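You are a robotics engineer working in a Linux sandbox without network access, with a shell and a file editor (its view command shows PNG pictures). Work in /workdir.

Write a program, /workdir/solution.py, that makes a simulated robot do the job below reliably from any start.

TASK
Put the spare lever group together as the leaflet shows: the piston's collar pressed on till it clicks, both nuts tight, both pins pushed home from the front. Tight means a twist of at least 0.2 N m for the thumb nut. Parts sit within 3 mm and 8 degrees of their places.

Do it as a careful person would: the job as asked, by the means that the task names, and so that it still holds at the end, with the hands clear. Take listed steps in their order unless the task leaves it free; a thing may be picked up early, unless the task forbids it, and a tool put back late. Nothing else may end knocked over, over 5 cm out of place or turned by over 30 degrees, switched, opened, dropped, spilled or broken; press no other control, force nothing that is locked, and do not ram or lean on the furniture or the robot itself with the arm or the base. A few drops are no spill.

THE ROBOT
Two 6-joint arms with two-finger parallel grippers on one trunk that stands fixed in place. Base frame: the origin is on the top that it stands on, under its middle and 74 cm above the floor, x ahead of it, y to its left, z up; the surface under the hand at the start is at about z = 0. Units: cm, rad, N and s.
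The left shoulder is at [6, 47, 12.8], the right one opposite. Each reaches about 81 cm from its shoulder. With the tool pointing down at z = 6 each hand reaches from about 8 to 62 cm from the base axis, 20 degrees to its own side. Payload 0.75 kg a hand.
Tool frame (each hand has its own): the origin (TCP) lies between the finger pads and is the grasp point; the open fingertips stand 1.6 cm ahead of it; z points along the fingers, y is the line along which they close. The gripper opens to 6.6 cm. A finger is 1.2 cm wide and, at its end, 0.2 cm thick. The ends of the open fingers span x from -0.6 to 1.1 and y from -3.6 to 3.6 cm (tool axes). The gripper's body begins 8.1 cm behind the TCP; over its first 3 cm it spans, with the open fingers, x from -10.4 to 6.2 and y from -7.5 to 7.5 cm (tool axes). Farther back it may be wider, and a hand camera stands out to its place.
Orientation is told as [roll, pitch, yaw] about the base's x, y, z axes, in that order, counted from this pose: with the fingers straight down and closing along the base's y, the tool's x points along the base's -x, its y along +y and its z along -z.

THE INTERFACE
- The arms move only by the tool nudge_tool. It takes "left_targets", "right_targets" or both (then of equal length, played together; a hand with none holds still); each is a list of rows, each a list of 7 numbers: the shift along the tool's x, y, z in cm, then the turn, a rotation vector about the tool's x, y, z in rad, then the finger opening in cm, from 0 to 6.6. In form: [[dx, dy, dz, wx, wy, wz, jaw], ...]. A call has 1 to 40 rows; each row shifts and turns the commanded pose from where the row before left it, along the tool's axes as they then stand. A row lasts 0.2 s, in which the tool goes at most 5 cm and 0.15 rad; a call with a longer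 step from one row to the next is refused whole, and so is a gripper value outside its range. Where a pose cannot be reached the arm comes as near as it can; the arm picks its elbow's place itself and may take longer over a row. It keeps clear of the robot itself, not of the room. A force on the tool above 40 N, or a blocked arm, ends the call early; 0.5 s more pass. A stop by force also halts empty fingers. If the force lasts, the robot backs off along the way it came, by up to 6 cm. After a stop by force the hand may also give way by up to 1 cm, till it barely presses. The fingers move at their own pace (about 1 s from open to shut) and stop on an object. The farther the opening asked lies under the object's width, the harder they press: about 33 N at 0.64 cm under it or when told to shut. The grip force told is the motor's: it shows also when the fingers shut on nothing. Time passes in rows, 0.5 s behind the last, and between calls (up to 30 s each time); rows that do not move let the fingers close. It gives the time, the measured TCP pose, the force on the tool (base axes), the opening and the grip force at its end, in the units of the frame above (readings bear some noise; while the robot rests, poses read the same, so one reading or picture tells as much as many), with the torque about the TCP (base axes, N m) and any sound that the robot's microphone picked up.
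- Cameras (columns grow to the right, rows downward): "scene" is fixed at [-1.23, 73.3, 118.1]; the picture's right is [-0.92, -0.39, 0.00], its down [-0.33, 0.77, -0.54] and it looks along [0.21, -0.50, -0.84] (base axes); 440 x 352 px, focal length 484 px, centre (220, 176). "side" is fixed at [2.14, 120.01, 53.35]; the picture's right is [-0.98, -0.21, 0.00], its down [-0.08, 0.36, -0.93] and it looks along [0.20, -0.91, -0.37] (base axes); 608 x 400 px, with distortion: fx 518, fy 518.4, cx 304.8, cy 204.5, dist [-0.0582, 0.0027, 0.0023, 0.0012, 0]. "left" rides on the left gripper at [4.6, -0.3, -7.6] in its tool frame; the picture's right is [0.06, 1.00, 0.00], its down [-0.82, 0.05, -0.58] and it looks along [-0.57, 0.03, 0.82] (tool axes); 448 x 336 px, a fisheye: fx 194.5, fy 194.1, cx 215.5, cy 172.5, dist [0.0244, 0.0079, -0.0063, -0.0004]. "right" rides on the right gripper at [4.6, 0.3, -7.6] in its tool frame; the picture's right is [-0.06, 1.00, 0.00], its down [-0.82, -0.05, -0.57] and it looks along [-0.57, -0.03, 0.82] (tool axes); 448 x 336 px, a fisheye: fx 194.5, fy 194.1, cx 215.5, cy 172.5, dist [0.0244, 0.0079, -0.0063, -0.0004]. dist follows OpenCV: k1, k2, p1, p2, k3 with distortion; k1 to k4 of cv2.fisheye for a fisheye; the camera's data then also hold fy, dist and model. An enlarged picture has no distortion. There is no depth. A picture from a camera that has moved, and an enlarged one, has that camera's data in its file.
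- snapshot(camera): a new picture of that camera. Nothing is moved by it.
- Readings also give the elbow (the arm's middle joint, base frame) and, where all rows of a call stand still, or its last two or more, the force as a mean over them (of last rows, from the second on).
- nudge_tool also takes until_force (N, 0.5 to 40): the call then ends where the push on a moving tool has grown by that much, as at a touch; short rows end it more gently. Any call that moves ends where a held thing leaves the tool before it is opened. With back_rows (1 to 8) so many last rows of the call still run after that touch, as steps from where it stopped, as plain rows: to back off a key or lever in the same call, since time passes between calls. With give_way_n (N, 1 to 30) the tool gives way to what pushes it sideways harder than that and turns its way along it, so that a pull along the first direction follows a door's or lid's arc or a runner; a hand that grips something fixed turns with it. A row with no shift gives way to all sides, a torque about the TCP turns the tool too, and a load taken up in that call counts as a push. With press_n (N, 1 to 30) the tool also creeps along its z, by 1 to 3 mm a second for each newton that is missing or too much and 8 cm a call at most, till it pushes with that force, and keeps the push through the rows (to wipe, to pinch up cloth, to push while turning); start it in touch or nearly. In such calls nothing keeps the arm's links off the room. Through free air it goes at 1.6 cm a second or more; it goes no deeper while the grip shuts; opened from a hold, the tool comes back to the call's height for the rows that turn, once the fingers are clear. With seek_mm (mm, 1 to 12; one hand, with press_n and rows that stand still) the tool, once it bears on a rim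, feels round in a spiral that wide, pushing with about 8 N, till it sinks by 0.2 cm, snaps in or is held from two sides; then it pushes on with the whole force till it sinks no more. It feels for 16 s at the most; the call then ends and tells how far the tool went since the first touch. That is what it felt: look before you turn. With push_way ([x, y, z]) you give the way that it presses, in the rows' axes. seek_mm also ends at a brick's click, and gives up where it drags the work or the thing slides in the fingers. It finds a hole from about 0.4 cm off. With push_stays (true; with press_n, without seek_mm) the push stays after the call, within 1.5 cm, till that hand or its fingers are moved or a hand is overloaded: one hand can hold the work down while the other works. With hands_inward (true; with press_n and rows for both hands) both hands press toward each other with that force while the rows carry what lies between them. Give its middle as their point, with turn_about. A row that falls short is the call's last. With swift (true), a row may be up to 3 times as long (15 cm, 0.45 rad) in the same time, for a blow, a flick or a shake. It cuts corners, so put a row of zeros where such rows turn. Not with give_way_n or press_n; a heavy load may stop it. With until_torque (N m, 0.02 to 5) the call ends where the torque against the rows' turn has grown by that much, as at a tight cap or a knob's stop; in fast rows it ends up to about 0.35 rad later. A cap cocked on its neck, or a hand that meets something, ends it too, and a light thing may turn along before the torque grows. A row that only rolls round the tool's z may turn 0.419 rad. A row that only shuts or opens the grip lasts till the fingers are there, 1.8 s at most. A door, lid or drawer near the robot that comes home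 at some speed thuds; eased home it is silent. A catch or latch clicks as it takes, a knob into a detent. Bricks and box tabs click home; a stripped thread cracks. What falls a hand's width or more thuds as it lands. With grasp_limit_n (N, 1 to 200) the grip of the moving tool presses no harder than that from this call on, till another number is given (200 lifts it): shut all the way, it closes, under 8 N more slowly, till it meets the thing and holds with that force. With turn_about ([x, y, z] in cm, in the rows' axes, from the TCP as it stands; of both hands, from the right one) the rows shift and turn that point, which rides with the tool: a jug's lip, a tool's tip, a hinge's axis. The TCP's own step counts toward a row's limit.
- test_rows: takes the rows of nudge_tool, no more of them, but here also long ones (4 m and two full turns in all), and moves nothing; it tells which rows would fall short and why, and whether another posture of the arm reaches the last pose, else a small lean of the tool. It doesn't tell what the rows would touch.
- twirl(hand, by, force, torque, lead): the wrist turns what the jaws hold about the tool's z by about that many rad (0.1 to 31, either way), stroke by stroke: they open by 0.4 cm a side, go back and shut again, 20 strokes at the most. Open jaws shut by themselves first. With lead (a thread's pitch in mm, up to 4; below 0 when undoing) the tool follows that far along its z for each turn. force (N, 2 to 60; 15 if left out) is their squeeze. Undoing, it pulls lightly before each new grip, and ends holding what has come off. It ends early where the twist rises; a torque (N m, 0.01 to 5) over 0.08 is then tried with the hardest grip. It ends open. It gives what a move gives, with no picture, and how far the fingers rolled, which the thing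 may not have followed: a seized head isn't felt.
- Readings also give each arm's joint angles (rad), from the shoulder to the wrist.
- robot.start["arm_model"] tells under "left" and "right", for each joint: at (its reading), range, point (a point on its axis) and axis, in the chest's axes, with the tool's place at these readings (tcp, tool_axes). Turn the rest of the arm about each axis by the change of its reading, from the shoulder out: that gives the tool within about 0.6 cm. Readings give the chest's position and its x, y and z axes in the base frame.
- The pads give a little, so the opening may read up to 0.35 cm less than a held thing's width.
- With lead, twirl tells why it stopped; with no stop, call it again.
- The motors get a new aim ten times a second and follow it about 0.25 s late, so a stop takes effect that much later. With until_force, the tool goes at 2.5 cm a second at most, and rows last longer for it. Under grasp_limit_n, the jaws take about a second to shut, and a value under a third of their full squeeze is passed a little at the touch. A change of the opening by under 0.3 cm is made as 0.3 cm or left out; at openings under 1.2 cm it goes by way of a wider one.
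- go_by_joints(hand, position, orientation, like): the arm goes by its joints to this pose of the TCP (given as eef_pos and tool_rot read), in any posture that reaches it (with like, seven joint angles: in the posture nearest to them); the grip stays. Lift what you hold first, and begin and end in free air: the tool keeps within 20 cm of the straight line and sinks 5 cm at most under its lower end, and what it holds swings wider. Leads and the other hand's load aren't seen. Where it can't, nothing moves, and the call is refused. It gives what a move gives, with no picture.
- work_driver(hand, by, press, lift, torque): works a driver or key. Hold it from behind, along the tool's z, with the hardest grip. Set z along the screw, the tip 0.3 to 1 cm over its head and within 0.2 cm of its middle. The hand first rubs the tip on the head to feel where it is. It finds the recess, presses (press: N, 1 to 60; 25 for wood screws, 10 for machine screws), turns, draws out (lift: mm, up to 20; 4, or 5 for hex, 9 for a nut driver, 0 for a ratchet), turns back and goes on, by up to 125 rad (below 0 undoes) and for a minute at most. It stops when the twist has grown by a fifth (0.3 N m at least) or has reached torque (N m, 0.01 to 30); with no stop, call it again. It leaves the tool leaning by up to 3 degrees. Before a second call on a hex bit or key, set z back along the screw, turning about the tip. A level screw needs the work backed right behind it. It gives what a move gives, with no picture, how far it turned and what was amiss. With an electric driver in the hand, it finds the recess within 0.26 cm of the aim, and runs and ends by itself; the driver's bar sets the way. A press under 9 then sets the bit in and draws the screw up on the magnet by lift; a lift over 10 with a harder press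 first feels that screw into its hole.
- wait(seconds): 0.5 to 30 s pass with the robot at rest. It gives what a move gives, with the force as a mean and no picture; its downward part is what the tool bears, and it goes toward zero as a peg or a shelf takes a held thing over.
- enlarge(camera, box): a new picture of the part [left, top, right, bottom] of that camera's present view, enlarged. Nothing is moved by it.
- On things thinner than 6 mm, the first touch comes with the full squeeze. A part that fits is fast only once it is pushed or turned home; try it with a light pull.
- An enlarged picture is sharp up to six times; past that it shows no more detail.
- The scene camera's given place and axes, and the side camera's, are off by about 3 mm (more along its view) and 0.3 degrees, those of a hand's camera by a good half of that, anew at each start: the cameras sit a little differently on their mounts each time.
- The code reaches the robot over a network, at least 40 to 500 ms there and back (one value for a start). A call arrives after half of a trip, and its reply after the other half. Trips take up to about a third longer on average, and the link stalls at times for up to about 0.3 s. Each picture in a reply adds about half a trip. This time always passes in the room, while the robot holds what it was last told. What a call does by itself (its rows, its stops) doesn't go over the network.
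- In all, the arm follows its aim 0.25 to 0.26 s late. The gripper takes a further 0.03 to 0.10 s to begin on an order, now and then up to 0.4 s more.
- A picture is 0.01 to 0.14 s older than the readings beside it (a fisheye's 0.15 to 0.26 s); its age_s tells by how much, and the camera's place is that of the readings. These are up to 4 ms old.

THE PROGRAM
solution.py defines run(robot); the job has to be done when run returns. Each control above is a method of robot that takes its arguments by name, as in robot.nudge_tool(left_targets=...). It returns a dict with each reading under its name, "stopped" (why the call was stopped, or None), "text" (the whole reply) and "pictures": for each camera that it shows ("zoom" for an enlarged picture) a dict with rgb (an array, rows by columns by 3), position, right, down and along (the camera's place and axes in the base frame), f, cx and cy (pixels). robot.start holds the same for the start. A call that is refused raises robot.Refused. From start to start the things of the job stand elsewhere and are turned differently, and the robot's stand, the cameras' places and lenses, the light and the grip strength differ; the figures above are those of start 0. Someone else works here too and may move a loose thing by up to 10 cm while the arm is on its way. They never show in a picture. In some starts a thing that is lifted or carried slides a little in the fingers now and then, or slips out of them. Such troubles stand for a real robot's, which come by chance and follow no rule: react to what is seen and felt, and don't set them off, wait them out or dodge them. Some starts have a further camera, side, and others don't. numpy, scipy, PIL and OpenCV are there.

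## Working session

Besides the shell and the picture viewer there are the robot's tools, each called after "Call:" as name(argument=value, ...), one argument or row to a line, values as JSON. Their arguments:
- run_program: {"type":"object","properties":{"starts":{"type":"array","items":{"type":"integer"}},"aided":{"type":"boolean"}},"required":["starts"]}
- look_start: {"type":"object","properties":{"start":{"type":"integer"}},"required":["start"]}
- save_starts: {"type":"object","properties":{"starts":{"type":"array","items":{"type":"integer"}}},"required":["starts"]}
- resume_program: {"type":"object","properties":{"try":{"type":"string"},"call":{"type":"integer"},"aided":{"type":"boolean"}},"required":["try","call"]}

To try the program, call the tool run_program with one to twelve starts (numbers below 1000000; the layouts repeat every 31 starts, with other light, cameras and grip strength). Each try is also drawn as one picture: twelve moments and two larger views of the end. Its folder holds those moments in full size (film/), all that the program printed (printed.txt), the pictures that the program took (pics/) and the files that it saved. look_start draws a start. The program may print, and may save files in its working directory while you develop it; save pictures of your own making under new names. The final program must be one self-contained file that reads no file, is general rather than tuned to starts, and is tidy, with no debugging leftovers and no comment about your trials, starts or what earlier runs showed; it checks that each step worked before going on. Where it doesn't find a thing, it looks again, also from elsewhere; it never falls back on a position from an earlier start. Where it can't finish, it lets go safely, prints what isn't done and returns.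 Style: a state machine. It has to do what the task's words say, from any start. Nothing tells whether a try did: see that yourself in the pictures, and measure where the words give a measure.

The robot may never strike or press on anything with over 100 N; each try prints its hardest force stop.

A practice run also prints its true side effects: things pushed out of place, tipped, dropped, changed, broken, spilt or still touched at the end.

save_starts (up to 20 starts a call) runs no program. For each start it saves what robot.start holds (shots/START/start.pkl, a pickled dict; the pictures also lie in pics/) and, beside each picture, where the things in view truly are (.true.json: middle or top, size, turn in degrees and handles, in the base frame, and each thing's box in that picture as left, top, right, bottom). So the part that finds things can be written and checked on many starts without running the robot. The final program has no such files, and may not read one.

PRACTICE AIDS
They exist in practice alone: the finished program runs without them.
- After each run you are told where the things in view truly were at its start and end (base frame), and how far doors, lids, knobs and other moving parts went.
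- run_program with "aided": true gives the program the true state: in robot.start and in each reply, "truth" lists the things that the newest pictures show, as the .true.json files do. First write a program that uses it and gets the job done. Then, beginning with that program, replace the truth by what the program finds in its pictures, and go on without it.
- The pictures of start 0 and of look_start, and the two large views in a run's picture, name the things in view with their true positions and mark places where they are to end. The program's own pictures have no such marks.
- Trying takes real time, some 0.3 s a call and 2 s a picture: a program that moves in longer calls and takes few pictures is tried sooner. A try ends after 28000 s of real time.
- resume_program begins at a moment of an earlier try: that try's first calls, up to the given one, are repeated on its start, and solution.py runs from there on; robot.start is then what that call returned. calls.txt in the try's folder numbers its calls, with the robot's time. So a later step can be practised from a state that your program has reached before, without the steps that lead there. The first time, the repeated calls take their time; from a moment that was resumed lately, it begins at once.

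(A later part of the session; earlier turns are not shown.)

```bash
cd /workdir; cat src/h_views.py src/i_cell.py
```

```text
# ---------------------------------------------------------------- what stands out from the table

def grid(*ranges):
    return np.stack(np.meshgrid(*(np.arange(*r) for r in ranges), indexing="ij"), -1).astype(float)


WORK_AREA = grid((2, 60.1, 0.5), (-52, 52.1, 0.5), (0, 1)).reshape(-1, 3)
TALLEST = 19.5  # of the things on the table, but for leaflets and walls
LEAFLET_SLOPE = 0.28  # a leaflet that stands on the table leans back by at least this much


def hues(rgb):
    """How green, how warm and how bright each pixel is."""
    r, g, b = np.log(cv2.GaussianBlur(rgb.astype(np.float32), (0, 0), 0.6) + 3).transpose(2, 0, 1)
    return np.dstack([g - (r + b) / 2, r - b, g])


class View:
    """A picture, with the pixels that show the bare table, dark things, and anything but the robot."""

    def __init__(self, picture, camera, robot_solids):
        self.picture, self.camera = picture, camera
        self.reading = camera.holder and camera.holder.reading.copy()
        self.open = ~self.covered(robot_solids, 2)
        if camera.holder:
            tips = picture.project(carry(inv(camera.pose), [PINCH + (0, s * camera.holder.width / 2, 0) for s in (-1, 1)]))
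            v, u = np.indices(self.open.shape)
            margin = 0.03 * picture.f[0]
            between = (u > tips[0, 0] + margin) & (u < tips[1, 0] - margin) & (v < picture.centre[1] + 0.5 * picture.f[0])
            self.open &= between | (v < tips[:, 1].min() - margin)
        hue = hues(picture.rgb)
        if camera.table_hue is None:
            seen = self.sample(hue, WORK_AREA[::7])[self.sample(self.open, WORK_AREA[::7])]
            near = (seen[:, 0] > 0.07) & (seen[:, 0] < 0.25) & (seen[:, 1] < 0.8)
            for _ in range(3):
                camera.table_hue = np.median(seen[near], 0) if near.any() else None
                near = near.any() and (np.abs(seen - camera.table_hue) < (0.05, 0.12, 0.6)).all(1)
        off = hue - (9.0 if camera.table_hue is None else camera.table_hue)
        unlike = (off[..., 0] / 0.06) ** 2 + (off[..., 1] / 0.16) ** 2
        like = ((unlike < 0.5) & (np.abs(off[..., 2]) < 0.7)).astype(np.float32)
        shade = cv2.GaussianBlur(off[..., 2].astype(np.float32) * like, (0, 0), 9) / (cv2.GaussianBlur(like, (0, 0), 9) + 0.01)
        lighter = off[..., 2] - shade
        self.table = unlike + (lighter / 0.42) ** 2 < 1
        self.dark = ~self.table & (lighter < -0.1) & (off[..., 1] < 0.3 + 0.3 * lighter ** 2)

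    def pose(self):
        """Where the camera was, by what is known now."""
        arm = self.camera.holder
        return arm.pose_at(self.reading + arm.offsets) @ self.camera.pose if arm else self.camera.pose

    def sample(self, image, points):
        """The image's values at points of the base frame; zero for those outside the picture."""
        local = carry(inv(self.pose()), points)
        uv = self.picture.project(local)
        inside = self.picture.shows(uv, 1) & (local[..., 2] > 1)
        u, v = np.moveaxis(np.round(uv * inside[..., None]).astype(int), -1, 0)
        return image[v, u] * inside.reshape(inside.shape + (1,) * (image.ndim - 2))

    def covered(self, solids, margin):
        """The pixels that these solids cover."""
        image, back = np.zeros(self.picture.rgb.shape[:2], np.uint8), inv(self.pose())
        for solid in solids:
            points = carry(back, solid_skin(solid, 3.0))
            uv = self.picture.project(points[points[:, 2] > 0.2 * np.linalg.norm(points, axis=1)])
            if len(uv) > 2:
                cv2.fillConvexPoly(image, cv2.convexHull(np.round(uv).astype(np.int32)), 1)
        return cv2.dilate(image, np.ones((2 * margin + 1,) * 2)) > 0

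    def marks(self, kind):
        """The pixels that may show a part of this kind."""
        if kind in (SEAL, NUT):
            return self.dark
        return ~self.table & ~self.dark if kind is SPACER else ~self.table

    def lacks(self, thing):
        """Whether the bare table shows where a thing is believed to stand."""
        points = thing.points()
        seen = self.sample(self.open, points)
        bare = self.sample(cv2.erode(self.table.astype(np.uint8), np.ones((3, 3))) > 0, points)
        return seen.mean() > 0.5 and bare[seen].mean() > (0.15 if thing.kind in (HEAD, BOARD) else 0.5)

    def likely_poses(self, kind, rest, spots, taken):
        """Poses at which a thing in its pose of `rest` is all marked, with little that is marked round its foot."""
        marks, usable = self.marks(kind), self.open & ~taken
        play = max(1, round(0.3 * self.picture.f[0] / max(self.pose()[2, 3], 40.0)))
        wide = cv2.dilate(marks.astype(np.uint8), np.ones((2 * play + 1,) * 2)) > 0
        body = carry(rest, kind.points)
        inner = body[np.random.default_rng(0).permutation(len(body))[:60]]
        foot = body[body[:, 2] < body[:, 2].min() + 1.3] * (1, 1, 0)
        ways = np.array([rot_z(a)[:, 0] for a in np.arange(24) * math.pi / 12])
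        rim = np.array([foot[r > r.max() - 0.02].mean(0) for r in ways @ foot.T]) + ways
        span = 0.0 if stands_up(rest) and kind.symmetry != 1 and kind is not COVER else math.pi * (1 if kind is COVER else 2)
        spots = spots[::1 if kind.radius < 10 else 3]
        spots = spots[self.sample(wide & usable, spots + inner[np.argmin(np.linalg.norm(inner, axis=1))])]
        eye, rated = self.pose()[:3, 3], []
        for yaw in np.arange(0, span + 0.01, 1.1 / min(kind.radius, 11.0)):
            R, here = rot_z(yaw).T, spots
            for point in inner[:12] @ R:
                here = here[~self.sample(self.open & ~wide, here + point)]
            here = here[self.sample(usable, here[:, None] + inner[:12] @ R).mean(1) > 0.6]
            sight = eye - here
            facing = -(sight @ (ways @ R).T) * body[:, 2].max() < sight[:, 2:]
            bare = (self.sample(usable & ~marks, here[:, None] + rim @ R) & facing).sum(1) / facing.sum(1)
            here, bare = here[bare > 0.35], bare[bare > 0.35]
            seen = self.sample(usable, here[:, None] + inner @ R)
            filled = (self.sample(wide, here[:, None] + inner @ R) & seen).sum(1) / (seen.sum(1) + 0.5)
            score = filled ** 4 * bare
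            rated += [(score[i], flat(*here[i], yaw) @ rest) for i in np.argsort(-score)[:20 if span else 400]]
        picked, shapes, large = [], np.full((1, *inner.shape), np.inf), kind.radius > 10
        for score, pose in sorted(rated, key=lambda r: -r[0]):
            if score < 0.3 or len(picked) == (8 if large else 50):
                break
            if np.linalg.norm(shapes - carry(pose, inner), axis=2).mean(1).min() > max(2.2, 0.4 * kind.radius):
                picked.append(pose)
                shapes = np.vstack([shapes, carry(pose, inner)[None]])
        return picked if large else sorted(picked, key=lambda pose: -self.overlap(kind, pose, taken))[:6]

    def overlap(self, kind, pose, others):
        """How well the marked pixels at and round a thing match its outline, from 0 to 1."""
        eye, body = self.pose()[:3, 3], carry(pose, kind.points)
        shadow = eye + (body - eye) * eye[2] / np.maximum(eye[2] - body[:, 2:], 5.0)
        pitch = max(0.15, np.ptp(shadow, axis=0).max() / 90)
        spots = grid(*((low - 1.5, high + 1.5, pitch) for low, high in zip(shadow.min(0)[:2], shadow.max(0))), (0, 1))[:, :, 0]
        local = carry(inv(pose), spots.reshape(-1, 3))
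        inside = np.any([s.hides(carry(inv(pose), eye), local, 1.01) for s in kind.body], 0).reshape(spots.shape[:2])
        near = (ndimage.distance_transform_edt(~inside) * pitch < 1.3) & self.sample(self.open & ~others, spots)
        marked = self.sample(self.marks(kind), spots) & near
        return (inside & marked).sum() / max((inside & near | marked).sum(), 1)


class Unsurveyed:
    """Before the table has been seen, something tall may stand anywhere on it."""

    @staticmethod
    def distance(points):
        return outside(points[:, 2] - TALLEST, 14.0 - points[:, 0])


class Clutter:
    """The things that are no part of the job, as the space that no view shows to be empty."""

    LOW, HIGH = np.array([4.0, -66.0, 0.0]), np.array([74.0, 66.0, 29.0])

    def __init__(self, views, known):
        cells = grid(*zip(self.LOW, self.HIGH))
        empty = np.zeros(cells.shape[:3], bool)
        for view in views:
            bare = ndimage.distance_transform_edt(view.table & view.open) / view.picture.f[0]
            empty |= view.sample(bare, cells) * np.linalg.norm(cells - view.pose()[:3, 3], axis=-1) > 0.6
        foreign = sum(view.sample(~view.table & view.open & ~view.covered(known, 3), cells[:, :, 0]) * 1 for view in views)
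        apart = Room(known, table=False).distance(cells[:, :, 0].reshape(-1, 3)).reshape(foreign.shape) > 2.0
        foot = ndimage.binary_opening(~empty[:, :, 0] & (foreign >= 2) & apart, np.ones((2, 2)))
        standing = foot[:, :, None] & (np.cumsum(empty, 2) == 0)
        walls = ndimage.maximum_filter(ndimage.uniform_filter(foot * 1.0, 19, mode="nearest") > 0.88, 25)
        towers = ndimage.binary_opening(standing[:, :, 9] & ~walls, np.ones((4, 4)))
        overhang = (ndimage.distance_transform_edt(~towers) < 5.5) & towers.any() & apart
        hanging = ndimage.binary_opening(~empty & overhang[:, :, None] & (cells[..., 2] > 8), np.ones((2, 2, 2)))
        leaning = np.dstack([np.roll(foot, int(z * LEAFLET_SLOPE), 0) for z in cells[0, 0, :, 2]])
        self.solid = np.where(walls[:, :, None], standing & leaning, standing & (cells[..., 2] <= TALLEST))
        self.solid |= hanging & (cells[..., 2] <= TALLEST) & (leaning | ~standing | ~walls[:, :, None])
        self.field = ndimage.distance_transform_edt(~self.solid) - 0.5

    def distance(self, points):
        inside = np.clip(points, self.LOW, self.HIGH - 1)
        near = ndimage.map_coordinates(self.field, (inside - self.LOW).T, order=1)
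        return np.maximum(near, np.hypot(np.maximum(near, 0), np.linalg.norm(points - inside, axis=1)) - 0.01)
# ---------------------------------------------------------------- the robot and its table

STILL = [0.0] * 6
BODY_MARGIN = 3.3  # the robot keeps its hands about this far from its own body


class Trouble(Exception):
    """A step did not go as meant."""


class Cell:
    """The robot with what is known of the things before it: moving, looking and gripping."""

    def __init__(self, robot):
        self.robot, self.belief = robot, Belief()
        self.arms = [Arm(name, robot.start, self.belief) for name in ("left", "right")]
        self.fixed_cameras = [Camera(self.belief, name, data) for name, data in robot.start["pictures"].items()
                              if name not in ("left", "right")]
        self.things, self.clutter, self.snapped = [], Unsurveyed, False

    def add(self, kind):
        self.things.append(Thing(self.belief, kind))
        return self.things[-1]

    def other(self, arm):
        return self.arms[arm is self.arms[0]]

    def stands(self, margin=0.0):
        """The parts of the robot that stay where they are."""
        solids = [column(4.7 + margin, 0, 6), column(3.3 + margin, 6, 24)]
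        for arm in self.arms:
            at = shift(*arm.shoulder[:2])
            solids += [column(10.5, 0, 0.9, at=at), column(6.5 + margin, 0, 8, at=at), column(5 + margin, 8, 18, at=at)]
        return solids

    def solids(self, without=()):
        """The solids of the things; one that is lost may still be where it was."""
        return [s for t in self.things if t.placed and t not in without for s in t.solids()]

    def room(self, arm, without=(), alone=False):
        """All that the arm has to keep clear of; `alone` takes the other arm to be out of the way."""
        others = [] if alone else self.other(arm).solids()
        return Room(self.stands(BODY_MARGIN) + self.solids([*without, arm.held]) + others, self.clutter)

    # moving

    def note(self, reply):
        for arm in self.arms:
            arm.read(reply)
        heard = " ".join(line for line in reply["text"].splitlines() if line.startswith("heard"))
        self.snapped |= "snap" in heard or "click" in heard
        return reply

    def attempt(self, arm, rows, **options):
        """Play rows, with the jaw as it is where they do not set it; tells why the robot stopped, if it did."""
        for first in range(0, len(rows), 40):
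            targets = [(row + [arm.jaw])[:7] for row in rows[first:first + 40]]
            reply = self.note(self.robot.nudge_tool(**{arm.name + "_targets": targets}, **options))
            if reply["stopped"]:
                arm.forget_aim()
                return reply["stopped"]
            if "out of reach" in reply["text"]:
                arm.lose_aim()
                return "fell short"
        return ""

    def play(self, arm, rows, **options):
        stopped = self.attempt(arm, rows, **options)
        if stopped:
            raise Trouble(f"the {arm.name} arm {stopped}")

    def drive(self, arm, postures, speed, free=True):
        """Move through postures at `speed` cm a row; unless the way is `free`, a shortfall is taken as a touch."""
        before = arm.q
        self.play(arm, arm.rows_through(postures, speed) + [STILL])
        far, short = np.abs(arm.q - before).max(), gap(arm.world(), arm.pose_at(postures[-1]))
        if norm(short[:3]) > 3.0 or norm(short[3:]) > 0.15:
            arm.lose_aim()
            raise Trouble(f"the {arm.name} arm did not get there")
        if free or norm(short[:3]) < 0.35:
            arm.book(far, free)
        self.belief.loosen(arm, np.eye(6) * 1e-6 * min(1.0, far / 0.5 + 0.01))

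    def load_of(self, arm):
        return carry(arm.held.pose, arm.held.kind.points) if arm.held else NO_LOAD

    def route(self, arm, goal):
        return route(arm, goal, max(arm.width, arm.jaw), self.room(arm), self.load_of(arm))

    def travel(self, arm, goal, on_top=None):
        """Go to a posture in free air; `on_top` is called before the way down."""
        legs = self.route(arm, goal)
        if legs is None:
            raise Trouble(f"no free way for the {arm.name} arm")
        for postures, speed, then in zip(legs, (3.2, 2.5), (on_top, None)):
            postures = [b for a, b in zip([arm.q, *postures], postures) if np.abs(b - a).max() > 0.01]
            if postures:
                self.drive(arm, postures, speed)
            if then:
                then(arm)

    def miss(self, arm, goal, point, way):
        """How far `point` (in the tool's frame) is off its goal across and along `way`, and the turn that is left."""
        here = arm.world()
        off = carry(goal, point) - carry(here, point)
        return norm(off - way * (off @ way)), float(off @ way), norm(gap(here, goal)[3:])

    def step(self, arm, goal, point, way, along, speed, free):
        q = arm.reach(goal, 1.0)
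        if q is None:
            raise Trouble(f"out of the {arm.name} arm's reach")
        if np.abs(q - arm.q).max() < 0.05:
            q = arm.step_toward(goal, point, way, along)
        self.drive(arm, [q], speed, free)

    def settle(self, arm, goal, point=PINCH, way=-UP, tolerance=0.08, slack=0.2, tries=5, speed=0.6):
        """Correct the tool's pose till `point` is within `tolerance` of its goal, and within `slack` along `way`."""
        for _ in range(tries):
            across, along, turn = self.miss(arm, goal, point, way)
            if across < tolerance and abs(along) < slack and turn < 0.012 + 0.05 * tolerance:
                break
            self.step(arm, goal, point, way, 0.6 * slack, speed, True)

    def ease(self, arm, goal, step, point=PINCH):
        """Go straight to a pose in corrected steps, unless something holds the tool back; tells how far is left."""
        first, last = arm.world() @ shift(*point), goal @ shift(*point)
        line = last[:3, 3] - first[:3, 3]
        way, count = unit(line), max(1, int(math.ceil(norm(line) / step - 0.2)))
        for done in range(1, count + 3):
            pose = blend(first, last, min(1.0, done / count)) @ shift(*-np.array(point))
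            self.step(arm, pose, point, way, 0.07, 0.35, False)
            short = self.miss(arm, pose, point, way)[1]
            if short > 0.45 or done >= count and short < 0.12:
                break
        return self.miss(arm, goal, point, way)[1]

    def shove(self, arm, way, distance):
        """Move the arm's aim straight on, whatever holds the tool; tells how far the tool went, or None if it was stopped."""
        before, aim = carry(arm.world(), PINCH), arm.pose_at(arm.aim + arm.offsets)
        goal = arm_angles(arm.shoulder, shift(*way * distance) @ aim) - arm.offsets
        rows = rows_between([arm.pose_at(q) for q in np.linspace(arm.aim, goal, int(abs(distance) / 0.2) + 2)])
        arm.aim = goal
        stopped = self.attempt(arm, rows + [STILL] * 3)
        return None if stopped else float((carry(arm.world(), PINCH) - before) @ way)

    def set_jaw(self, arm, width, rows=1, **options):
        arm.jaw = float(np.clip(width, 0, JAW_MAX))
        self.play(arm, [STILL] * rows, **options)

    # looking

    def picture(self, camera, points=None, least=90):
        """A new picture; enlarged round these points, if there are any."""
        if points is None:
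            return Picture(self.robot.snapshot(camera=camera.name)["pictures"][camera.name])
        lens = camera.lens
        uv = lens.project(carry(inv(camera.world()), points))
        low, high = uv.min(0) - 8, uv.max(0) + 8
        grow = np.maximum(least - (high - low), 0) / 2
        limits = ((lens.centre - (130, 170), lens.centre + (130, 110)) if lens.lens == "fisheye"
                  else ((0, 0), (lens.width, lens.height)))
        low = np.clip(low - grow, np.maximum(limits[0], 0), np.subtract(limits[1], least))
        high = np.clip(high + grow, low + least, limits[1])
        return Picture(self.robot.enlarge(camera=camera.name, box=[int(v) for v in (*low, *high)])["pictures"]["zoom"])

    def view(self, camera, points=None):
        picture = self.picture(camera, points, 60)
        arms = [s for arm in self.arms if arm is not camera.holder for s in arm.solids()]
        return View(picture, camera, self.stands() + arms)

    def blockers(self, camera, thing):
        """What may hide a part of this thing from the camera, in the camera's axes."""
        back = inv(camera.world())
        found = []
        if camera.holder:
            found.append((inv(camera.pose), finger_body(camera.holder.width)))
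        aim = carry(back, thing.middle())
        for other in self.things:
            spot = carry(back, other.middle())
            apart = math.acos(np.clip(unit(aim) @ unit(spot), -1, 1))
            sizes = sum(math.asin(min(1.0, t.kind.radius / norm(p))) for t, p in ((thing, aim), (other, spot)))
            if other is not thing and not other.lost and apart < sizes + 0.05:
                found.append((back @ other.world(), other.body()))
        return found

    def is_hidden(self, camera, thing):
        """Whether other things hide nearly all of this one from the camera."""
        seen, whole = (len(edge_samples(camera.lens, thing.body(), inv(camera.world()) @ thing.world(), blockers, 3)[0])
                       for blockers in (self.blockers(camera, thing), ()))
        return seen < 0.2 * whole

    def measure(self, picture, camera, thing, least=0.36, starts=()):
        """Fit a thing to the picture near where it is believed to be, and learn from that; None if it isn't there."""
        expected, blockers = self.belief.expect(camera, thing, thing.kind.radius), self.blockers(camera, thing)
        fits = ([refine(picture, thing.body(), start, *expected[:2], blockers) for start in starts]
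                or [locate(picture, thing.body(), *expected[:2], blockers)])
        fit = max(filter(None, fits), key=lambda f: f.score, default=None)
        should_show = len(edge_samples(picture, thing.body(), expected[0], blockers, 4)[0])
        if fit is None or fit.count < max(20, 0.3 * should_show) or fit.score < least:
            return None
        off = gap(expected[0], fit.pose)
        if off @ np.linalg.solve(expected[1], off) > 40:
            return None
        self.belief.learn(expected, fit)
        return fit

    def measure_fingers(self, arm):
        """Learn how the camera sits on the hand from where it sees the fingertips."""
        tips = carry(arm.world(), [(x, y * (arm.width / 2 + 1.5), z) for x, z in ((-1.5, 0), (1.5, 1.6)) for y in (1, -1)])
        picture = self.picture(arm.camera, tips)
        expected = self.belief.expect(arm.camera, arm.fingers, 4.0)
        fit = locate(picture, finger_body(arm.width), *expected[:2])
        if fit and fit.score > 0.55:
            self.belief.learn(expected, fit)
```

```bash
cd /workdir; cat src/j_hands.py
```

```text
# ---------------------------------------------------------------- taking, carrying and setting down

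SOFT_GRIP_N = 4.0
LOAD_SAG = (0, 0.3, 0.25, 0, 0.15, 0)
HEAD_TOP = np.array([(x, y, z) for x, z in ((-5.6, 15.8), (3.5, 9.1), (-3.5, 9.1)) for y in (-1, 1)] + [
    (0, y, z) for y in (-5.8, 5.8) for z in (9.1, 11.5)])
LEADS = {PIN: (0, 0, 2.5), LEVER: (POST_X / 2, 0, -0.8)}  # the point of a part that goes in first
AIMS_ASIDE = 0.13 * np.array([(0, 0), (0, 0), (0, 1), (0, -1), (1, 0), (-1, 0)])  # of one try after the other at a gate


def slip(pose, slide, swing):
    """The covariance of a held part's pose if it slides between the fingers, and swings about the line between them."""
    lever = lever_to(pose[:3, 3], PINCH - 0.3 * UP)
    return lever @ np.diag([slide, slide / 6, slide, swing / 4, swing, swing / 4]) ** 2 @ lever.T


class Hands(Finder):
    """The cell with the skills that all parts need."""

    def rooms(self, thing):
        return {arm: self.room(arm, [thing], alone=True) for arm in self.arms}

    def reckon_with(self, kg):
        for arm in self.arms:
            arm.payload = kg

    def look(self, arm, things, points=None, least=0.36):
        """Measure things in one picture from the hand; gives a fit or None for each."""
        if points is None:
            points = np.vstack([carry(t.world(), HEAD_TOP) if t.kind is HEAD else t.points() for t in things])
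        picture = self.picture(arm.camera, points, 190 if things[0].kind is NUT else 90)
        return [self.measure(picture, arm.camera, thing, least) for thing in things]

    def sight(self, arm, thing):
        """Measure a thing that is about to be handled; if it is not near where it was, it is lost."""
        turn_shows = thing.kind.symmetry > 0 or not (thing.berth or stands_up(thing.world()))
        for across, least in ((0.1, 0.36), (1.0, 0.5)):
            self.belief.loosen(thing, spread(across, 0, 0, 0.1 * across * turn_shows))
            if self.look(arm, [thing], least=least)[0]:
                return
        if thing.berth and self.is_hidden(arm.camera, thing):
            raise Trouble(f"the {thing.kind.name} is hidden")
        thing.lose()
        raise Trouble(f"the {thing.kind.name} is not where it was")

    def look_at_load(self, arm, guides=(), points=None):
        """See how the part lies in the fingers now; the first of the `guides` has to be seen too."""
        self.belief.loosen(arm.held, slip(arm.held.pose, 0.06, 0.015))
        fits = self.look(arm, [arm.held, *guides], points)
        if fits[0] is None and not self.find_load(arm):
            raise Trouble(f"the {arm.held.kind.name} is not seen in the hand")
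        if guides and fits[1] is None and not self.is_hidden(arm.camera, guides[0]):
            self.sight(arm, guides[0])

    def find_load(self, arm):
        """Look for a held part that has slid or swung far in the fingers."""
        thing, camera = arm.held, arm.camera
        poses = [shift(*PINCH) @ frame(rot_y(a)) @ shift(*-PINCH) @ thing.pose for a in np.arange(-4, 5) * 0.17]
        picture = self.picture(camera, carry(arm.world(), np.vstack([carry(pose, thing.kind.points) for pose in poses])))
        axes, blockers = in_axes(camera.pose[:3, :3].T), self.blockers(camera, thing)
        fits = [locate(picture, thing.body(), inv(camera.pose) @ pose, axes @ slip(pose, 0.35, 0.07) @ axes.T, blockers, tries=2)
                for pose in poses]
        best = max((fit for fit in fits if fit and fit.count >= 20), key=lambda fit: fit.score, default=None)
        if best is None or best.score < 0.42:
            return False
        pose = camera.pose @ best.pose
        thing.put(pose, slip(pose, 0.2, 0.05), arm)
        return self.look(arm, [thing])[0] is not None

    def approach(self, arm, goal):
        """Travel to a posture just above the parts, with the other arm out of the way."""
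        self.park(self.other(arm))
        self.travel(arm, goal, self.check_table)

    def take(self, thing, move):
        """Come down on a part, looking at it till it is seen to lie still, grip it and lift it into free air."""
        arm, grip, kind, berth = move.arm, move.grip, thing.kind, thing.berth
        room = self.room(arm, [thing], alone=True)

        def tool():
            return thing.world() @ move.take.turn @ grip.pose

        def back():
            return way_off(kind, thing.world(), grip, berth)

        self.set_jaw(arm, wide_for(grip))
        self.approach(arm, (way_out(arm, tool(), back(), arm.jaw, room, rise=4.0) or move.take.way)[-1])
        if thing.holder:
            self.sight(arm, thing.holder)
        self.sight(arm, thing)
        if kind is PISTON and not berth:
            self.sight_tongue(arm.camera, thing)
        for _ in range(5):
            self.settle(arm, shift(*back()) @ tool(), tolerance=0.3, slack=0.5, tries=2, speed=1.2)
            before = thing.middle()
            self.sight(arm, thing)
            if norm(thing.middle() - before) < 0.3:
                break
        self.settle(arm, shift(*back()) @ tool(), way=-unit(back()), tolerance=0.12, slack=0.4)
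        arm.lane = unit(back())
        if self.ease(arm, tool(), 0.9) > 0.35:
            raise Trouble(f"the fingers met something beside the {kind.name}")
        self.settle(arm, tool(), tolerance=0.16, slack=0.17, tries=2)
        out = back()
        self.play(arm, arm.rows_to_rest())
        self.set_jaw(arm, 0.0, grasp_limit_n=SOFT_GRIP_N if kind is SEAL or kind is PIN and berth else 200)
        if not -0.6 < arm.width - grip.width < 0.3:
            raise Trouble(f"the grip on the {kind.name} is {arm.width:.2f} cm wide")
        pose, thing.taken_from = inv(arm.world()) @ thing.world() @ move.take.turn, thing.whereabouts()
        pose[1, 3] = inv(grip.pose)[1, 3]
        thing.put(pose, slip(pose, 0.1, 0.03) + spread(0.04, 0.04, 0.012, 0.015), arm)
        arm.held, arm.grip_width = thing, max(arm.width, grip.width)
        arm.doubt_aim(LOAD_SAG)
        if kind is PIN and berth:
            self.draw_out(arm, berth, move.take.turn)
            out = arm.lane = UP
        way = way_out(arm, arm.world(), out, arm.width, room, self.load_of(arm))
        if way is None:
            raise Trouble(f"no way to lift the {kind.name}")
        self.drive(arm, way[1:], 0.8)
        self.look_at_load(arm)

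    def draw_out(self, arm, berth, turn):
        """Pull the lightly held pin from its hole bit by bit; if it binds and its holder follows, put it back."""
        pin, way, start = arm.held, berth.way(), arm.world()
        for pull in (1.0, 2.0, 3.3):
            self.ease(arm, shift(*way * pull + UP * 0.08) @ start, 0.55)
            self.belief.loosen(pin, slip(pin.pose, 0.1, 0.05))
            self.doubt_place(berth, 0.5)
            picture = self.picture(arm.camera, np.vstack([pin.points(), carry(berth.world(), CUBE * 3.5)]))
            holder_seen = self.measure(picture, arm.camera, berth.holder, 0.45)
            self.measure(picture, arm.camera, pin)
            if not holder_seen or (pin.world() - berth.world())[:3, 3] @ way < pull - 0.65:
                self.ease(arm, start, 0.55)
                self.doubt_place(berth, 0.5)
                self.let_go(arm, berth, turn)
                raise Trouble("the pin does not come out")
        self.play(arm, arm.rows_to_rest() + [STILL] * 3, grasp_limit_n=200)

    def bring(self, arm, place, guides=()):
        """Carry the held part to the start of its way in, and through each gate; gives the turn that it has there."""
        thing, kind = arm.held, arm.held.kind
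        stand, drop = stand_with_load(arm, place, self.room(arm, alone=True), 30.0)
        if stand is None:
            raise Trouble(f"the {kind.name} cannot be brought to its place in this grip")

        def tool(distance, aside=(0, 0)):
            return shift(*turn_onto(UP, place.way()) @ (*aside, 0)) @ place.world(distance) @ stand.turn @ inv(thing.pose)

        def lead():
            return carry(thing.pose, LEADS.get(kind, (0, 0, 0)))

        def reaches(goal, step, within):
            return self.miss(arm, goal, lead(), -place.way())[1] < 0.15 or self.ease(arm, goal, step, lead()) < within

        def passes(gate, end, aside):
            self.look_at_load(arm, guides)
            self.settle(arm, tool(gate + 0.35, aside), lead(), -place.way())
            if reaches(tool(max(gate - 0.65, end), aside), 1.2, 0.3) and reaches(tool(end, aside), 0.9, 0.5):
                return True
            self.ease(arm, tool(min(gate + 1.2, place.back)), 1.2, lead())
            self.belief.loosen(thing, slip(thing.pose, 0.1, 0.04))
            self.doubt_place(place)
            return False

        self.approach(arm, stand.way[-1])
        self.doubt_place(place)
        self.look_at_load(arm, guides)
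        self.settle(arm, tool(place.back), lead(), -place.way(), tolerance=0.25, slack=0.3, tries=2, speed=1.0)
        arm.lane = place.way()
        for gate, end in zip(place.gates, [gate + 0.6 for gate in place.gates[1:]] + [drop]):
            if not any(passes(gate, end, aside) for aside in AIMS_ASIDE):
                raise Trouble(f"the {kind.name} does not go in")
        if not place.gates:
            reaches(tool(drop), 0.8, 0.5)
        return stand.turn

    def doubt_place(self, place, slid=0.1):
        """What a place stands on may have slid a little."""
        base = place.holder
        while base and base.holder:
            base = base.holder
        if base:
            self.belief.loosen(base, spread(slid, 0, 0, 0.08 * slid))

    def let_go(self, arm, place, turn):
        """Open the fingers a little, and draw the hand back into free air."""
        thing = arm.held
        self.play(arm, arm.rows_to_rest())
        self.set_jaw(arm, loose_for(arm.grip_width), rows=3, grasp_limit_n=200)
        arm.held = None
        self.reckon_with(0.0)
        arm.doubt_aim(LOAD_SAG)
        if place.holder:
            thing.put(place.pose @ turn, spread(0.05, 0.05, 0.005, 0.02), place.holder, place)
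        else:
            thing.put(place.pose @ turn, spread(0.3, 0.02, 0.003, 0.05))
        self.withdraw(arm, [thing])

    def set_down(self, arm, anyhow=False):
        """Set the held part down on a free spot in its pose of rest, or `anyhow` as it hangs; tells whether it was."""
        thing, room = arm.held, self.room(arm, alone=True)
        with suppress(Trouble):
            self.look_at_load(arm)
        hanging = frame(DOWNWARD) @ thing.pose
        hanging[:3, 3] -= carry(hanging, thing.kind.points).min(0)
        for rest, limit in itertools.product([rest_of(thing.kind)] + [hanging] * anyhow, (2.0, 30.0)):
            for spot in free_spots(thing.kind, rest, room, thing.middle()[:2])[::7]:
                stand, drop = stand_with_load(arm, spot, room, limit)
                if stand:
                    self.approach(arm, stand.way[-1])
                    self.ease(arm, spot.world(drop) @ stand.turn @ inv(thing.pose), 0.9)
                    self.let_go(arm, spot, stand.turn)
                    return True
        return False

    def withdraw(self, arm, near):
        """Back off the way the hand came till it is past the things that it is `near`, then go up into free air."""
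        load, axis, room = self.load_of(arm), arm.lane, self.room(arm, near)
        ends = (carry(arm.world(), np.vstack([load, finger_points(arm.width)])) @ axis).min()
        past = max([0.5] + [(t.points() @ axis).max() - ends + 0.6 for t in near])
        past = past if axis[2] > 0.9 else min(past, 3.3)
        for distance in (past, 0.6 * past, 0.3 * past, 0.3):
            way = way_out(arm, arm.world(), axis * distance, arm.width, room, load, rise=2.0)
            if way:
                arm.lane = UP
                return self.drive(arm, way[1:], 1.0)
        raise Trouble(f"no way out for the {arm.name} hand")

    def retreat(self, arm):
        """Get the hand into free air from wherever it was stopped."""
        free = clearance(arm, arm.q, arm.width, self.room(arm), self.load_of(arm)) > FREE_AIR - 0.5
        if free and lowest(arm, arm.q, NO_LOAD) > 8 and (arm.held or arm.jaw > 0):
            return
        if not arm.held and arm.jaw < JAW_MAX:
            self.set_jaw(arm, arm.width + 0.8, rows=3, grasp_limit_n=200)
        hand = carry(arm.world(), np.vstack([self.load_of(arm), finger_points(arm.width)]))
        near = [t for t in self.things if t.placed and t is not arm.held
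                and Room(t.solids(), table=False).distance(hand).min() < 0.6]
        try:
            self.withdraw(arm, near)
        except Trouble:
            self.play(arm, [[*map(float, arm.world()[2, :3]), 0.0, 0.0, 0.0]] * 6)
            arm.forget_aim()
            arm.lane = UP

    def check_load(self, arm, place):
        """If the fingers have shut, the part has gone on into the `place` that it was entering, or else it is lost."""
        thing = arm.held
        if not thing or self.attempt(arm, [STILL] * 3) or arm.width > arm.grip_width - (1.5 if thing.kind is SEAL else 0.5):
            return
        arm.held, M, rest = None, thing.world(), rest_of(thing.kind)
        below = flat(M[0, 3], M[1, 3], 0, yaw_of(M @ inv(rest))) @ rest
        thing.put(place.pose, spread(0.05, 0.05, 0.005, 0.02), place.holder, place if place.holder else None)
        if not place.has_entered(M):
            over_place = norm((M - place.world())[:2, 3]) < 1.5
            thing.lose([thing.taken_from, (below, None, None)] + [thing.whereabouts()] * int(over_place))
```

```bash
cd /workdir; cat src/c_parts.py; grep -a PRINT runs/054_start82/log.txt | cut -c1-200 | head -40
```

```text
# ---------------------------------------------------------------- solids, for keeping clear

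def block(x0, x1, y0, y1, z0, z1, corner=0.0, hole=0.0, at=np.eye(4)):
    """A solid: its pose, and its half sizes, corner radius and the radius of a hole along its z."""
    middle = shift((x0 + x1) / 2, (y0 + y1) / 2, (z0 + z1) / 2)
    return at @ middle, np.array([(x1 - x0) / 2, (y1 - y0) / 2, (z1 - z0) / 2, corner, hole])


def column(r, z0, z1, hole=0.0, at=np.eye(4)):
    return block(-r, r, -r, r, z0, z1, r, hole, at)


def posed(pose, solids):
    return [(pose @ at, size) for at, size in solids]


def skin(corners, spacing):
    """Points on the sides of a solid given by two matching loops of corners, and on its ends."""
    low, high = (np.array(c, float) for c in corners)
    levels = np.linspace(0, 1, int(math.ceil(np.linalg.norm(high - low, axis=1).max() / spacing)) + 1)
    points = []
    for t in levels:
        ring = low + (high - low) * t
        for a, b in zip(ring, np.roll(ring, -1, 0)):
            points.append(np.linspace(a, b, int(math.ceil(norm(b - a) / spacing + 1e-6)), endpoint=False))
    for ring in (low, high):
        n = int(math.ceil(max(norm(ring[1] - ring[0]), norm(ring[2] - ring[1])) / spacing)) + 1
        points += [np.linspace(a, b, n)[1:-1] for a, b in
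                   zip(np.linspace(ring[0], ring[1], n)[1:-1], np.linspace(ring[3], ring[2], n)[1:-1])]
    return np.vstack(points)


def solid_skin(solid, spacing):
    at, (x, y, z, corner, hole) = solid
    points = skin([[(a, b, h) for a, b in outline(-x, x, -y, y)] for h in (-z, z)], spacing)
    core = np.clip(points[:, :2], [corner - x, corner - y], [x - corner, y - corner])
    off = points[:, :2] - core
    points[:, :2] = core + off * np.minimum(1, corner / (np.linalg.norm(off, axis=1, keepdims=True) + 1e-9))
    return carry(at, points[np.hypot(points[:, 0], points[:, 1]) >= hole])


class Room:
    """Solids, the table and other clutter, with the distance from points to the nearest of them."""

    def __init__(self, solids, clutter=None, table=True):
        self.back = np.array([inv(at)[:3] for at, _ in solids]).reshape(-1, 3, 4)
        self.size = np.array([size for _, size in solids]).reshape(-1, 5)
        self.clutter, self.table = clutter, table

    def distance(self, points, within=6.0):
        nearest = np.minimum(points[:, 2], within) if self.table else np.full(len(points), within)
        if self.clutter:
            nearest = np.minimum(nearest, self.clutter.distance(points))
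        middle = (points.min(0) + points.max(0)) / 2
        span = norm(points.max(0) - middle) + within
        near = np.linalg.norm(np.maximum(np.abs(self.back @ np.r_[middle, 1]) - self.size[:, :3], 0), axis=1) < span
        if near.any():
            local = np.abs(self.back[near, :, :3] @ points.T + self.back[near, :, 3:])
            x, y, z, corner, hole = self.size[near].T[:, :, None]
            across = outside(local[:, 0] - x + corner, local[:, 1] - y + corner) - corner
            across = np.where(hole > 0, np.maximum(across, hole - np.hypot(local[:, 0], local[:, 1])), across)
            nearest = np.minimum(nearest, outside(across, local[:, 2] - z).min(0))
        return nearest


def outside(a, b):
    """The signed distance to the quadrant in which a and b are both below zero."""
    return np.hypot(np.maximum(a, 0), np.maximum(b, 0)) + np.minimum(np.maximum(a, b), 0)


# ---------------------------------------------------------------- the parts, each in its own frame

class Kind:
    """A kind of part: the shapes that show, the solids to keep clear of, and its symmetry about z (0: round)."""

    def __init__(self, name, body, solids, symmetry, kg=0.1):
        self.name, self.body, self.solids, self.symmetry, self.kg = name, body, solids, symmetry, kg
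        self.points = np.vstack([solid_skin(s, 0.9) for s in solids])
        self.low, self.high = self.points.min(0), self.points.max(0)
        self.middle = (self.low + self.high) / 2
        self.radius = float(np.linalg.norm(self.points - self.middle, axis=1).max())


ALONG_X, ALONG_Y = frame(rot_y(math.pi / 2)), frame(rot_x(-math.pi / 2))
FRONT = np.array([0.0, -1.0, 0.0])  # the side of the head's label, and of the pins' heads on the board
POST_X, STUD_Y, STUD_TOP, PIVOT_Z, ROD_TOP = -4.8, 4.6, 11.52, 14.8, 15.8


def tongue(x, hole_z):
    """The flat end with a cross hole that the post and the piston rod have."""
    flats = outline(x - 0.68, x + 0.68, -0.4, 0.4)
    return [prism(flats, hole_z - 0.8, hole_z + 0.68, holes=[((x, 0, hole_z), (0, 1, 0), 0.435)]),
            prism(flats, hole_z + 0.68, hole_z + 1, top=outline(x - 0.5, x + 0.5, -0.22, 0.22), draw="ts"),
            bore(0.343, 0.08, -0.4, 0.4, shift(x, 0, hole_z) @ ALONG_Y)]


def ring(inner, outer, c, squash=0.0):
    """A ring with chamfers, squashed along its y by a share of its width."""
    return [Lathe([(inner, c), (inner, 0.8 - c), (inner + c, 0.8), (outer - c, 0.8), (outer, 0.8 - c), (outer, c),
                   (outer - c, 0), (inner + c, 0), (inner, c)], np.diag([1, 1 - squash, 1, 1]),
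                  walls=(4,), mute=(6, 7, 8))]


def seal_body(width=4.8):
    return ring(1.45, 2.4, 0.08, max(0.0, 1 - (width + 0.05) / 4.8))


def cheek(y0, y1):
    pivots = (0.0, POST_X)
    return [prism(outline(-6.0, 2.6, -0.8, 0.8, 0.27, 2), y0, y1, ALONG_Y,
                  holes=[((x, 0, 0), (0, 0, 1), 0.435) for x in pivots]),
            *(bore(0.344, 0.08, y0, y1, shift(x) @ ALONG_Y) for x in pivots)]


HEAD = Kind(
    "group head",
    [box(-6.56, 14.58, -5.35, 5.35, 0, 1.2),
     box(4.8, 10.86, -4.31, -2.9, 1.1, 1.22, draw="t"),
     Lathe([(3.9, 1.2), (3.9, 2.24), (3.4, 2.74), (3.4, 8.12)], mute=(0, 2, 3), walls=()),
     prism(outline(-3.5, 3.5, -5.8, 5.8, 1.58), 8.12, 9.12, holes=[((0, 0, 0), (0, 0, 1), 2.865)]),
     Lathe([(2.855, 9.12), (2.745, 9.01), (2.745, 3.0)], mute=(2,), walls=()),
     *(Lathe([(0.38, 9.12), (0.38, STUD_TOP - 0.08), (0.3, STUD_TOP), (0, STUD_TOP)], shift(0, y))
       for y in (STUD_Y, -STUD_Y)),
     Lathe([(0.795, 1.2), (0.795, 14.0), (0, 14.0)], shift(POST_X), mute=(0,)),
     *tongue(POST_X, PIVOT_Z),
     box(11.55, 13.51, -1.27, 1.27, 1.2, 13.58)],
    [block(-6.56, 14.58, -5.35, 5.35, 0, 1.2), column(3.9, 1.2, 8.12, 2.745),
     block(-3.5, 3.5, -5.8, 5.8, 8.12, 9.12, 1.58, 2.745),
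     column(0.38, 9.12, STUD_TOP, at=shift(0, STUD_Y)), column(0.38, 9.12, STUD_TOP, at=shift(0, -STUD_Y)),
     column(0.8, 1.2, 14.0, at=shift(POST_X)), block(POST_X - 0.68, POST_X + 0.68, -0.4, 0.4, 14.0, ROD_TOP),
     block(11.55, 13.51, -1.27, 1.27, 1.2, 13.58)], 1)
BOARD_BLOCKS = [(-11.5, 11.5, -13, 13, 0, 0.8), (1, 10, 0, 2.03, 0.8, 4.82), (-9.52, -2.56, 7.34, 10.71, 0.8, 3.03),
                (6, 8.48, 7.34, 10.71, 0.8, 2.75), (-10, -3.05, -0.37, 0.37, 0.8, 1.8), (-10, -3.05, -5.37, -4.63, 0.8, 1.8)]
BOARD = Kind("parts board", [box(*b) for b in BOARD_BLOCKS], [block(*b) for b in BOARD_BLOCKS], 1)
LINER = Kind(
    "liner",
    [Lathe([(2.42, 0), (2.42, 6.27), (2.55, 6.4), (3.0, 6.4), (3.0, 6.1), (2.715, 6.1), (2.715, 0.15), (2.565, 0),
            (2.42, 0)], walls=(3, 5), mute=(7, 8))],
    [column(2.715, 0, 6.1, 2.42), column(3.0, 6.1, 6.4, 2.42)], 0)
PISTON = Kind(
    "piston",
    [Lathe([(0, 0), (2.35, 0), (2.35, 0.78), (1.39, 0.78), (1.39, 2.98), (1.19, 3.18), (0.795, 3.18)]),
     Lathe([(0.795, 3.18), (0.795, 10.93), (0.725, 11.0), (0, 11.0)], mute=(0,)),
     *tongue(0, 11.8)],
    [column(2.35, 0, 0.8), column(1.39, 0.8, 3.2), column(0.8, 3.2, 11.0), block(-0.68, 0.68, -0.4, 0.4, 11.0, 12.8)], 2)
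SEAL = Kind("seal", seal_body(), [column(2.4, 0, 0.8, 1.45)], 0)
SPACER = Kind("spacer ring", ring(1.43, 2.3, 0.087), [column(2.3, 0, 0.8, 1.43)], 0)
COLLAR = Kind(
    "collar",
    [Lathe([(0.828, 0), (0.828, 1.6), (1.25, 1.6), (1.35, 1.5), (1.35, 0.4), (2.2, 0.4), (2.2, 0), (0.828, 0)],
           walls=(3, 5), mute=(7,))],
    [column(2.2, 0, 0.4, 0.83), column(1.35, 0.4, 1.6, 0.83)], 0)
COVER_HOLES = [(0, 0.845), (STUD_Y, 0.454), (-STUD_Y, 0.454)]
COVER = Kind(
    "cover",
    [prism(outline(-2.9, 2.9, -5.8, 5.8, 1.39), 0, 1, holes=[((0, y, 0), (0, 0, 1), r + 0.125) for y, r in COVER_HOLES]),
     *(bore(r, 0.115, 0, 1, shift(0, y)) for y, r in COVER_HOLES)],
    [block(-2.9, 2.9, -5.8, 5.8, 0, 1, 1.39, 0.845)], 2, kg=0.54)
NUT = Kind("thumb nut", [Lathe([(0, 0), (1.28, 0), (1.25, 1.53), (0, 1.53)])], [column(1.3, 0, 1.6)], 0)
LEVER = Kind(
    "lever",
    [*cheek(0.44, 0.84), *cheek(-0.84, -0.44), box(-4.08, -3.52, -0.44, 0.44, -0.8, 0.8),
     box(0.73, 2.6, -0.44, 0.44, -0.8, 0.8), Lathe([(0.48, 2.6), (0.48, 8.02)], ALONG_X),
     Lathe([(0, 8.02), (0.77, 8.02), (1.08, 9.19), (1.08, 16.02), (0.68, 16.84), (0, 16.84)], ALONG_X, mute=(2, 3))],
    [block(-6.0, 2.6, -0.84, 0.84, -0.8, 0.8), column(0.48, 2.6, 8.02, at=ALONG_X),
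     column(1.1, 8.02, 16.84, at=ALONG_X)], 1)
PIN = Kind(
    "pin",
    [Lathe([(0, -1.6), (0.61, -1.6), (0.69, -1.52), (0.69, 0), (0.3, 0)], mute=(2,)),
     Lathe([(0.3, 0), (0.3, 2.2), (0.12, 2.5), (0, 2.5)], mute=(0, 1))],
    [column(0.69, -1.6, 0), column(0.3, 0, 2.5)], 0)

# Where the board keeps its parts.
ON_BOARD = [(COVER, shift(-6.54, -2.49, 1.8)), (LEVER, shift(-5.35, 9.03, 3.9)),
            (PIN, shift(2.97, -0.05, 3.37) @ ALONG_Y), (PIN, shift(8.0, -0.05, 3.37) @ ALONG_Y)]
BOARD_TOP = 0.8


def lying_on(low_rim, high_rim):
    """The pose in which a turned part lies on two of its rims, each given by its radius and its z."""
    R = rot_y(math.atan2(high_rim[1] - low_rim[1], high_rim[0] - low_rim[0])) @ rot_z(math.pi / 2)
    return frame(R, UP * (R[2] @ (0, low_rim[0], -low_rim[1])))


TIPPED = {LINER: lying_on((2.715, 0.15), (3.0, 6.1)), PISTON: lying_on((2.35, 0.78), (0.795, 10.93))}


def stands_up(pose):
    return pose[2, 2] > 0.9


def rest_of(kind):
    """How a part lies on a level top."""
    return {PIN: shift(z=0.69) @ ALONG_X, LEVER: shift(z=0.8) @ frame(rot_y(-0.02))}.get(kind, np.eye(4))


# ---------------------------------------------------------------- the hand, in the tool's frame

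JAW_MAX = 6.6
PINCH = np.array([0.385, 0.0, 1.575])  # between the ends of the fingertips
FINGER_LOOPS = [[(x, y, z) for x, y in outline(*span)] for z, span in (
    (1.575, (-0.117, 0.888, -0.008, 0.15)), (-3.5, (-1.95, 1.82, 0.51, 2.62)), (-5.0, (-2.6, 2.4, 0.65, 2.8)),
    (-7.8, (-2.0, 2.0, 0.75, 2.8)))]
KNUCKLE = [(2.4, 0.8, -3.9), (2.4, 2.8, -3.9)]
PALM = [block(-2.4, 2.4, -7.5, 7.5, -10.1, -7.7), block(2.4, 6.2, -1.4, 1.4, -9.8, -7.0),
        block(-11.0, -2.4, -2.3, 2.3, -14.5, -8.1), block(-3.2, 3.2, -3.5, 3.5, -22.0, -10.1)]
FINGER_SKIN = np.vstack([skin(FINGER_LOOPS[i:i + 2], spacing) for i, spacing in enumerate((0.5, 0.9, 1.2))])
PALM_SKIN = np.vstack([solid_skin(s, 1.6) for s in PALM])


def finger_points(width):
    side = FINGER_SKIN + (0, width / 2, 0)
    return np.vstack([side, side * (1, -1, 1)])


def finger_body(width):
    """The fingers as the hand's camera sees them."""
    body = []
    for sign in (1, -1):
        tip, root, *rest = ([(x, sign * (y + width / 2), z) for x, y, z in ring] for ring in [*FINGER_LOOPS, KNUCKLE])
        half = [np.add(a, b) / 2 for a, b in zip(tip, root)]
        body += [Hull(tip + root, [(tip[2], tip[3]), (tip[0], half[0]), (tip[2], half[2])]), Hull(sum(rest, root))]
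    return body


 101  112.8  PRINT Trouble while trying to put the liner in: the liner is not where it was
 121  115.5  PRINT Trouble while trying to put the liner in: no grip for the liner
 121  115.5  PRINT Trouble while trying to put the liner in: no grip for the liner
 121  115.5  PRINT Trouble while trying to put the liner in: no grip for the liner
 121  115.5  PRINT Trouble while trying to put the liner in: no grip for the liner
 123  159.4  PRINT Not done: put the liner in; put the piston in; put the first seal on; put the spacer ring on; put the second seal on; put the collar on; press the collar till it clicks; put the cov
```

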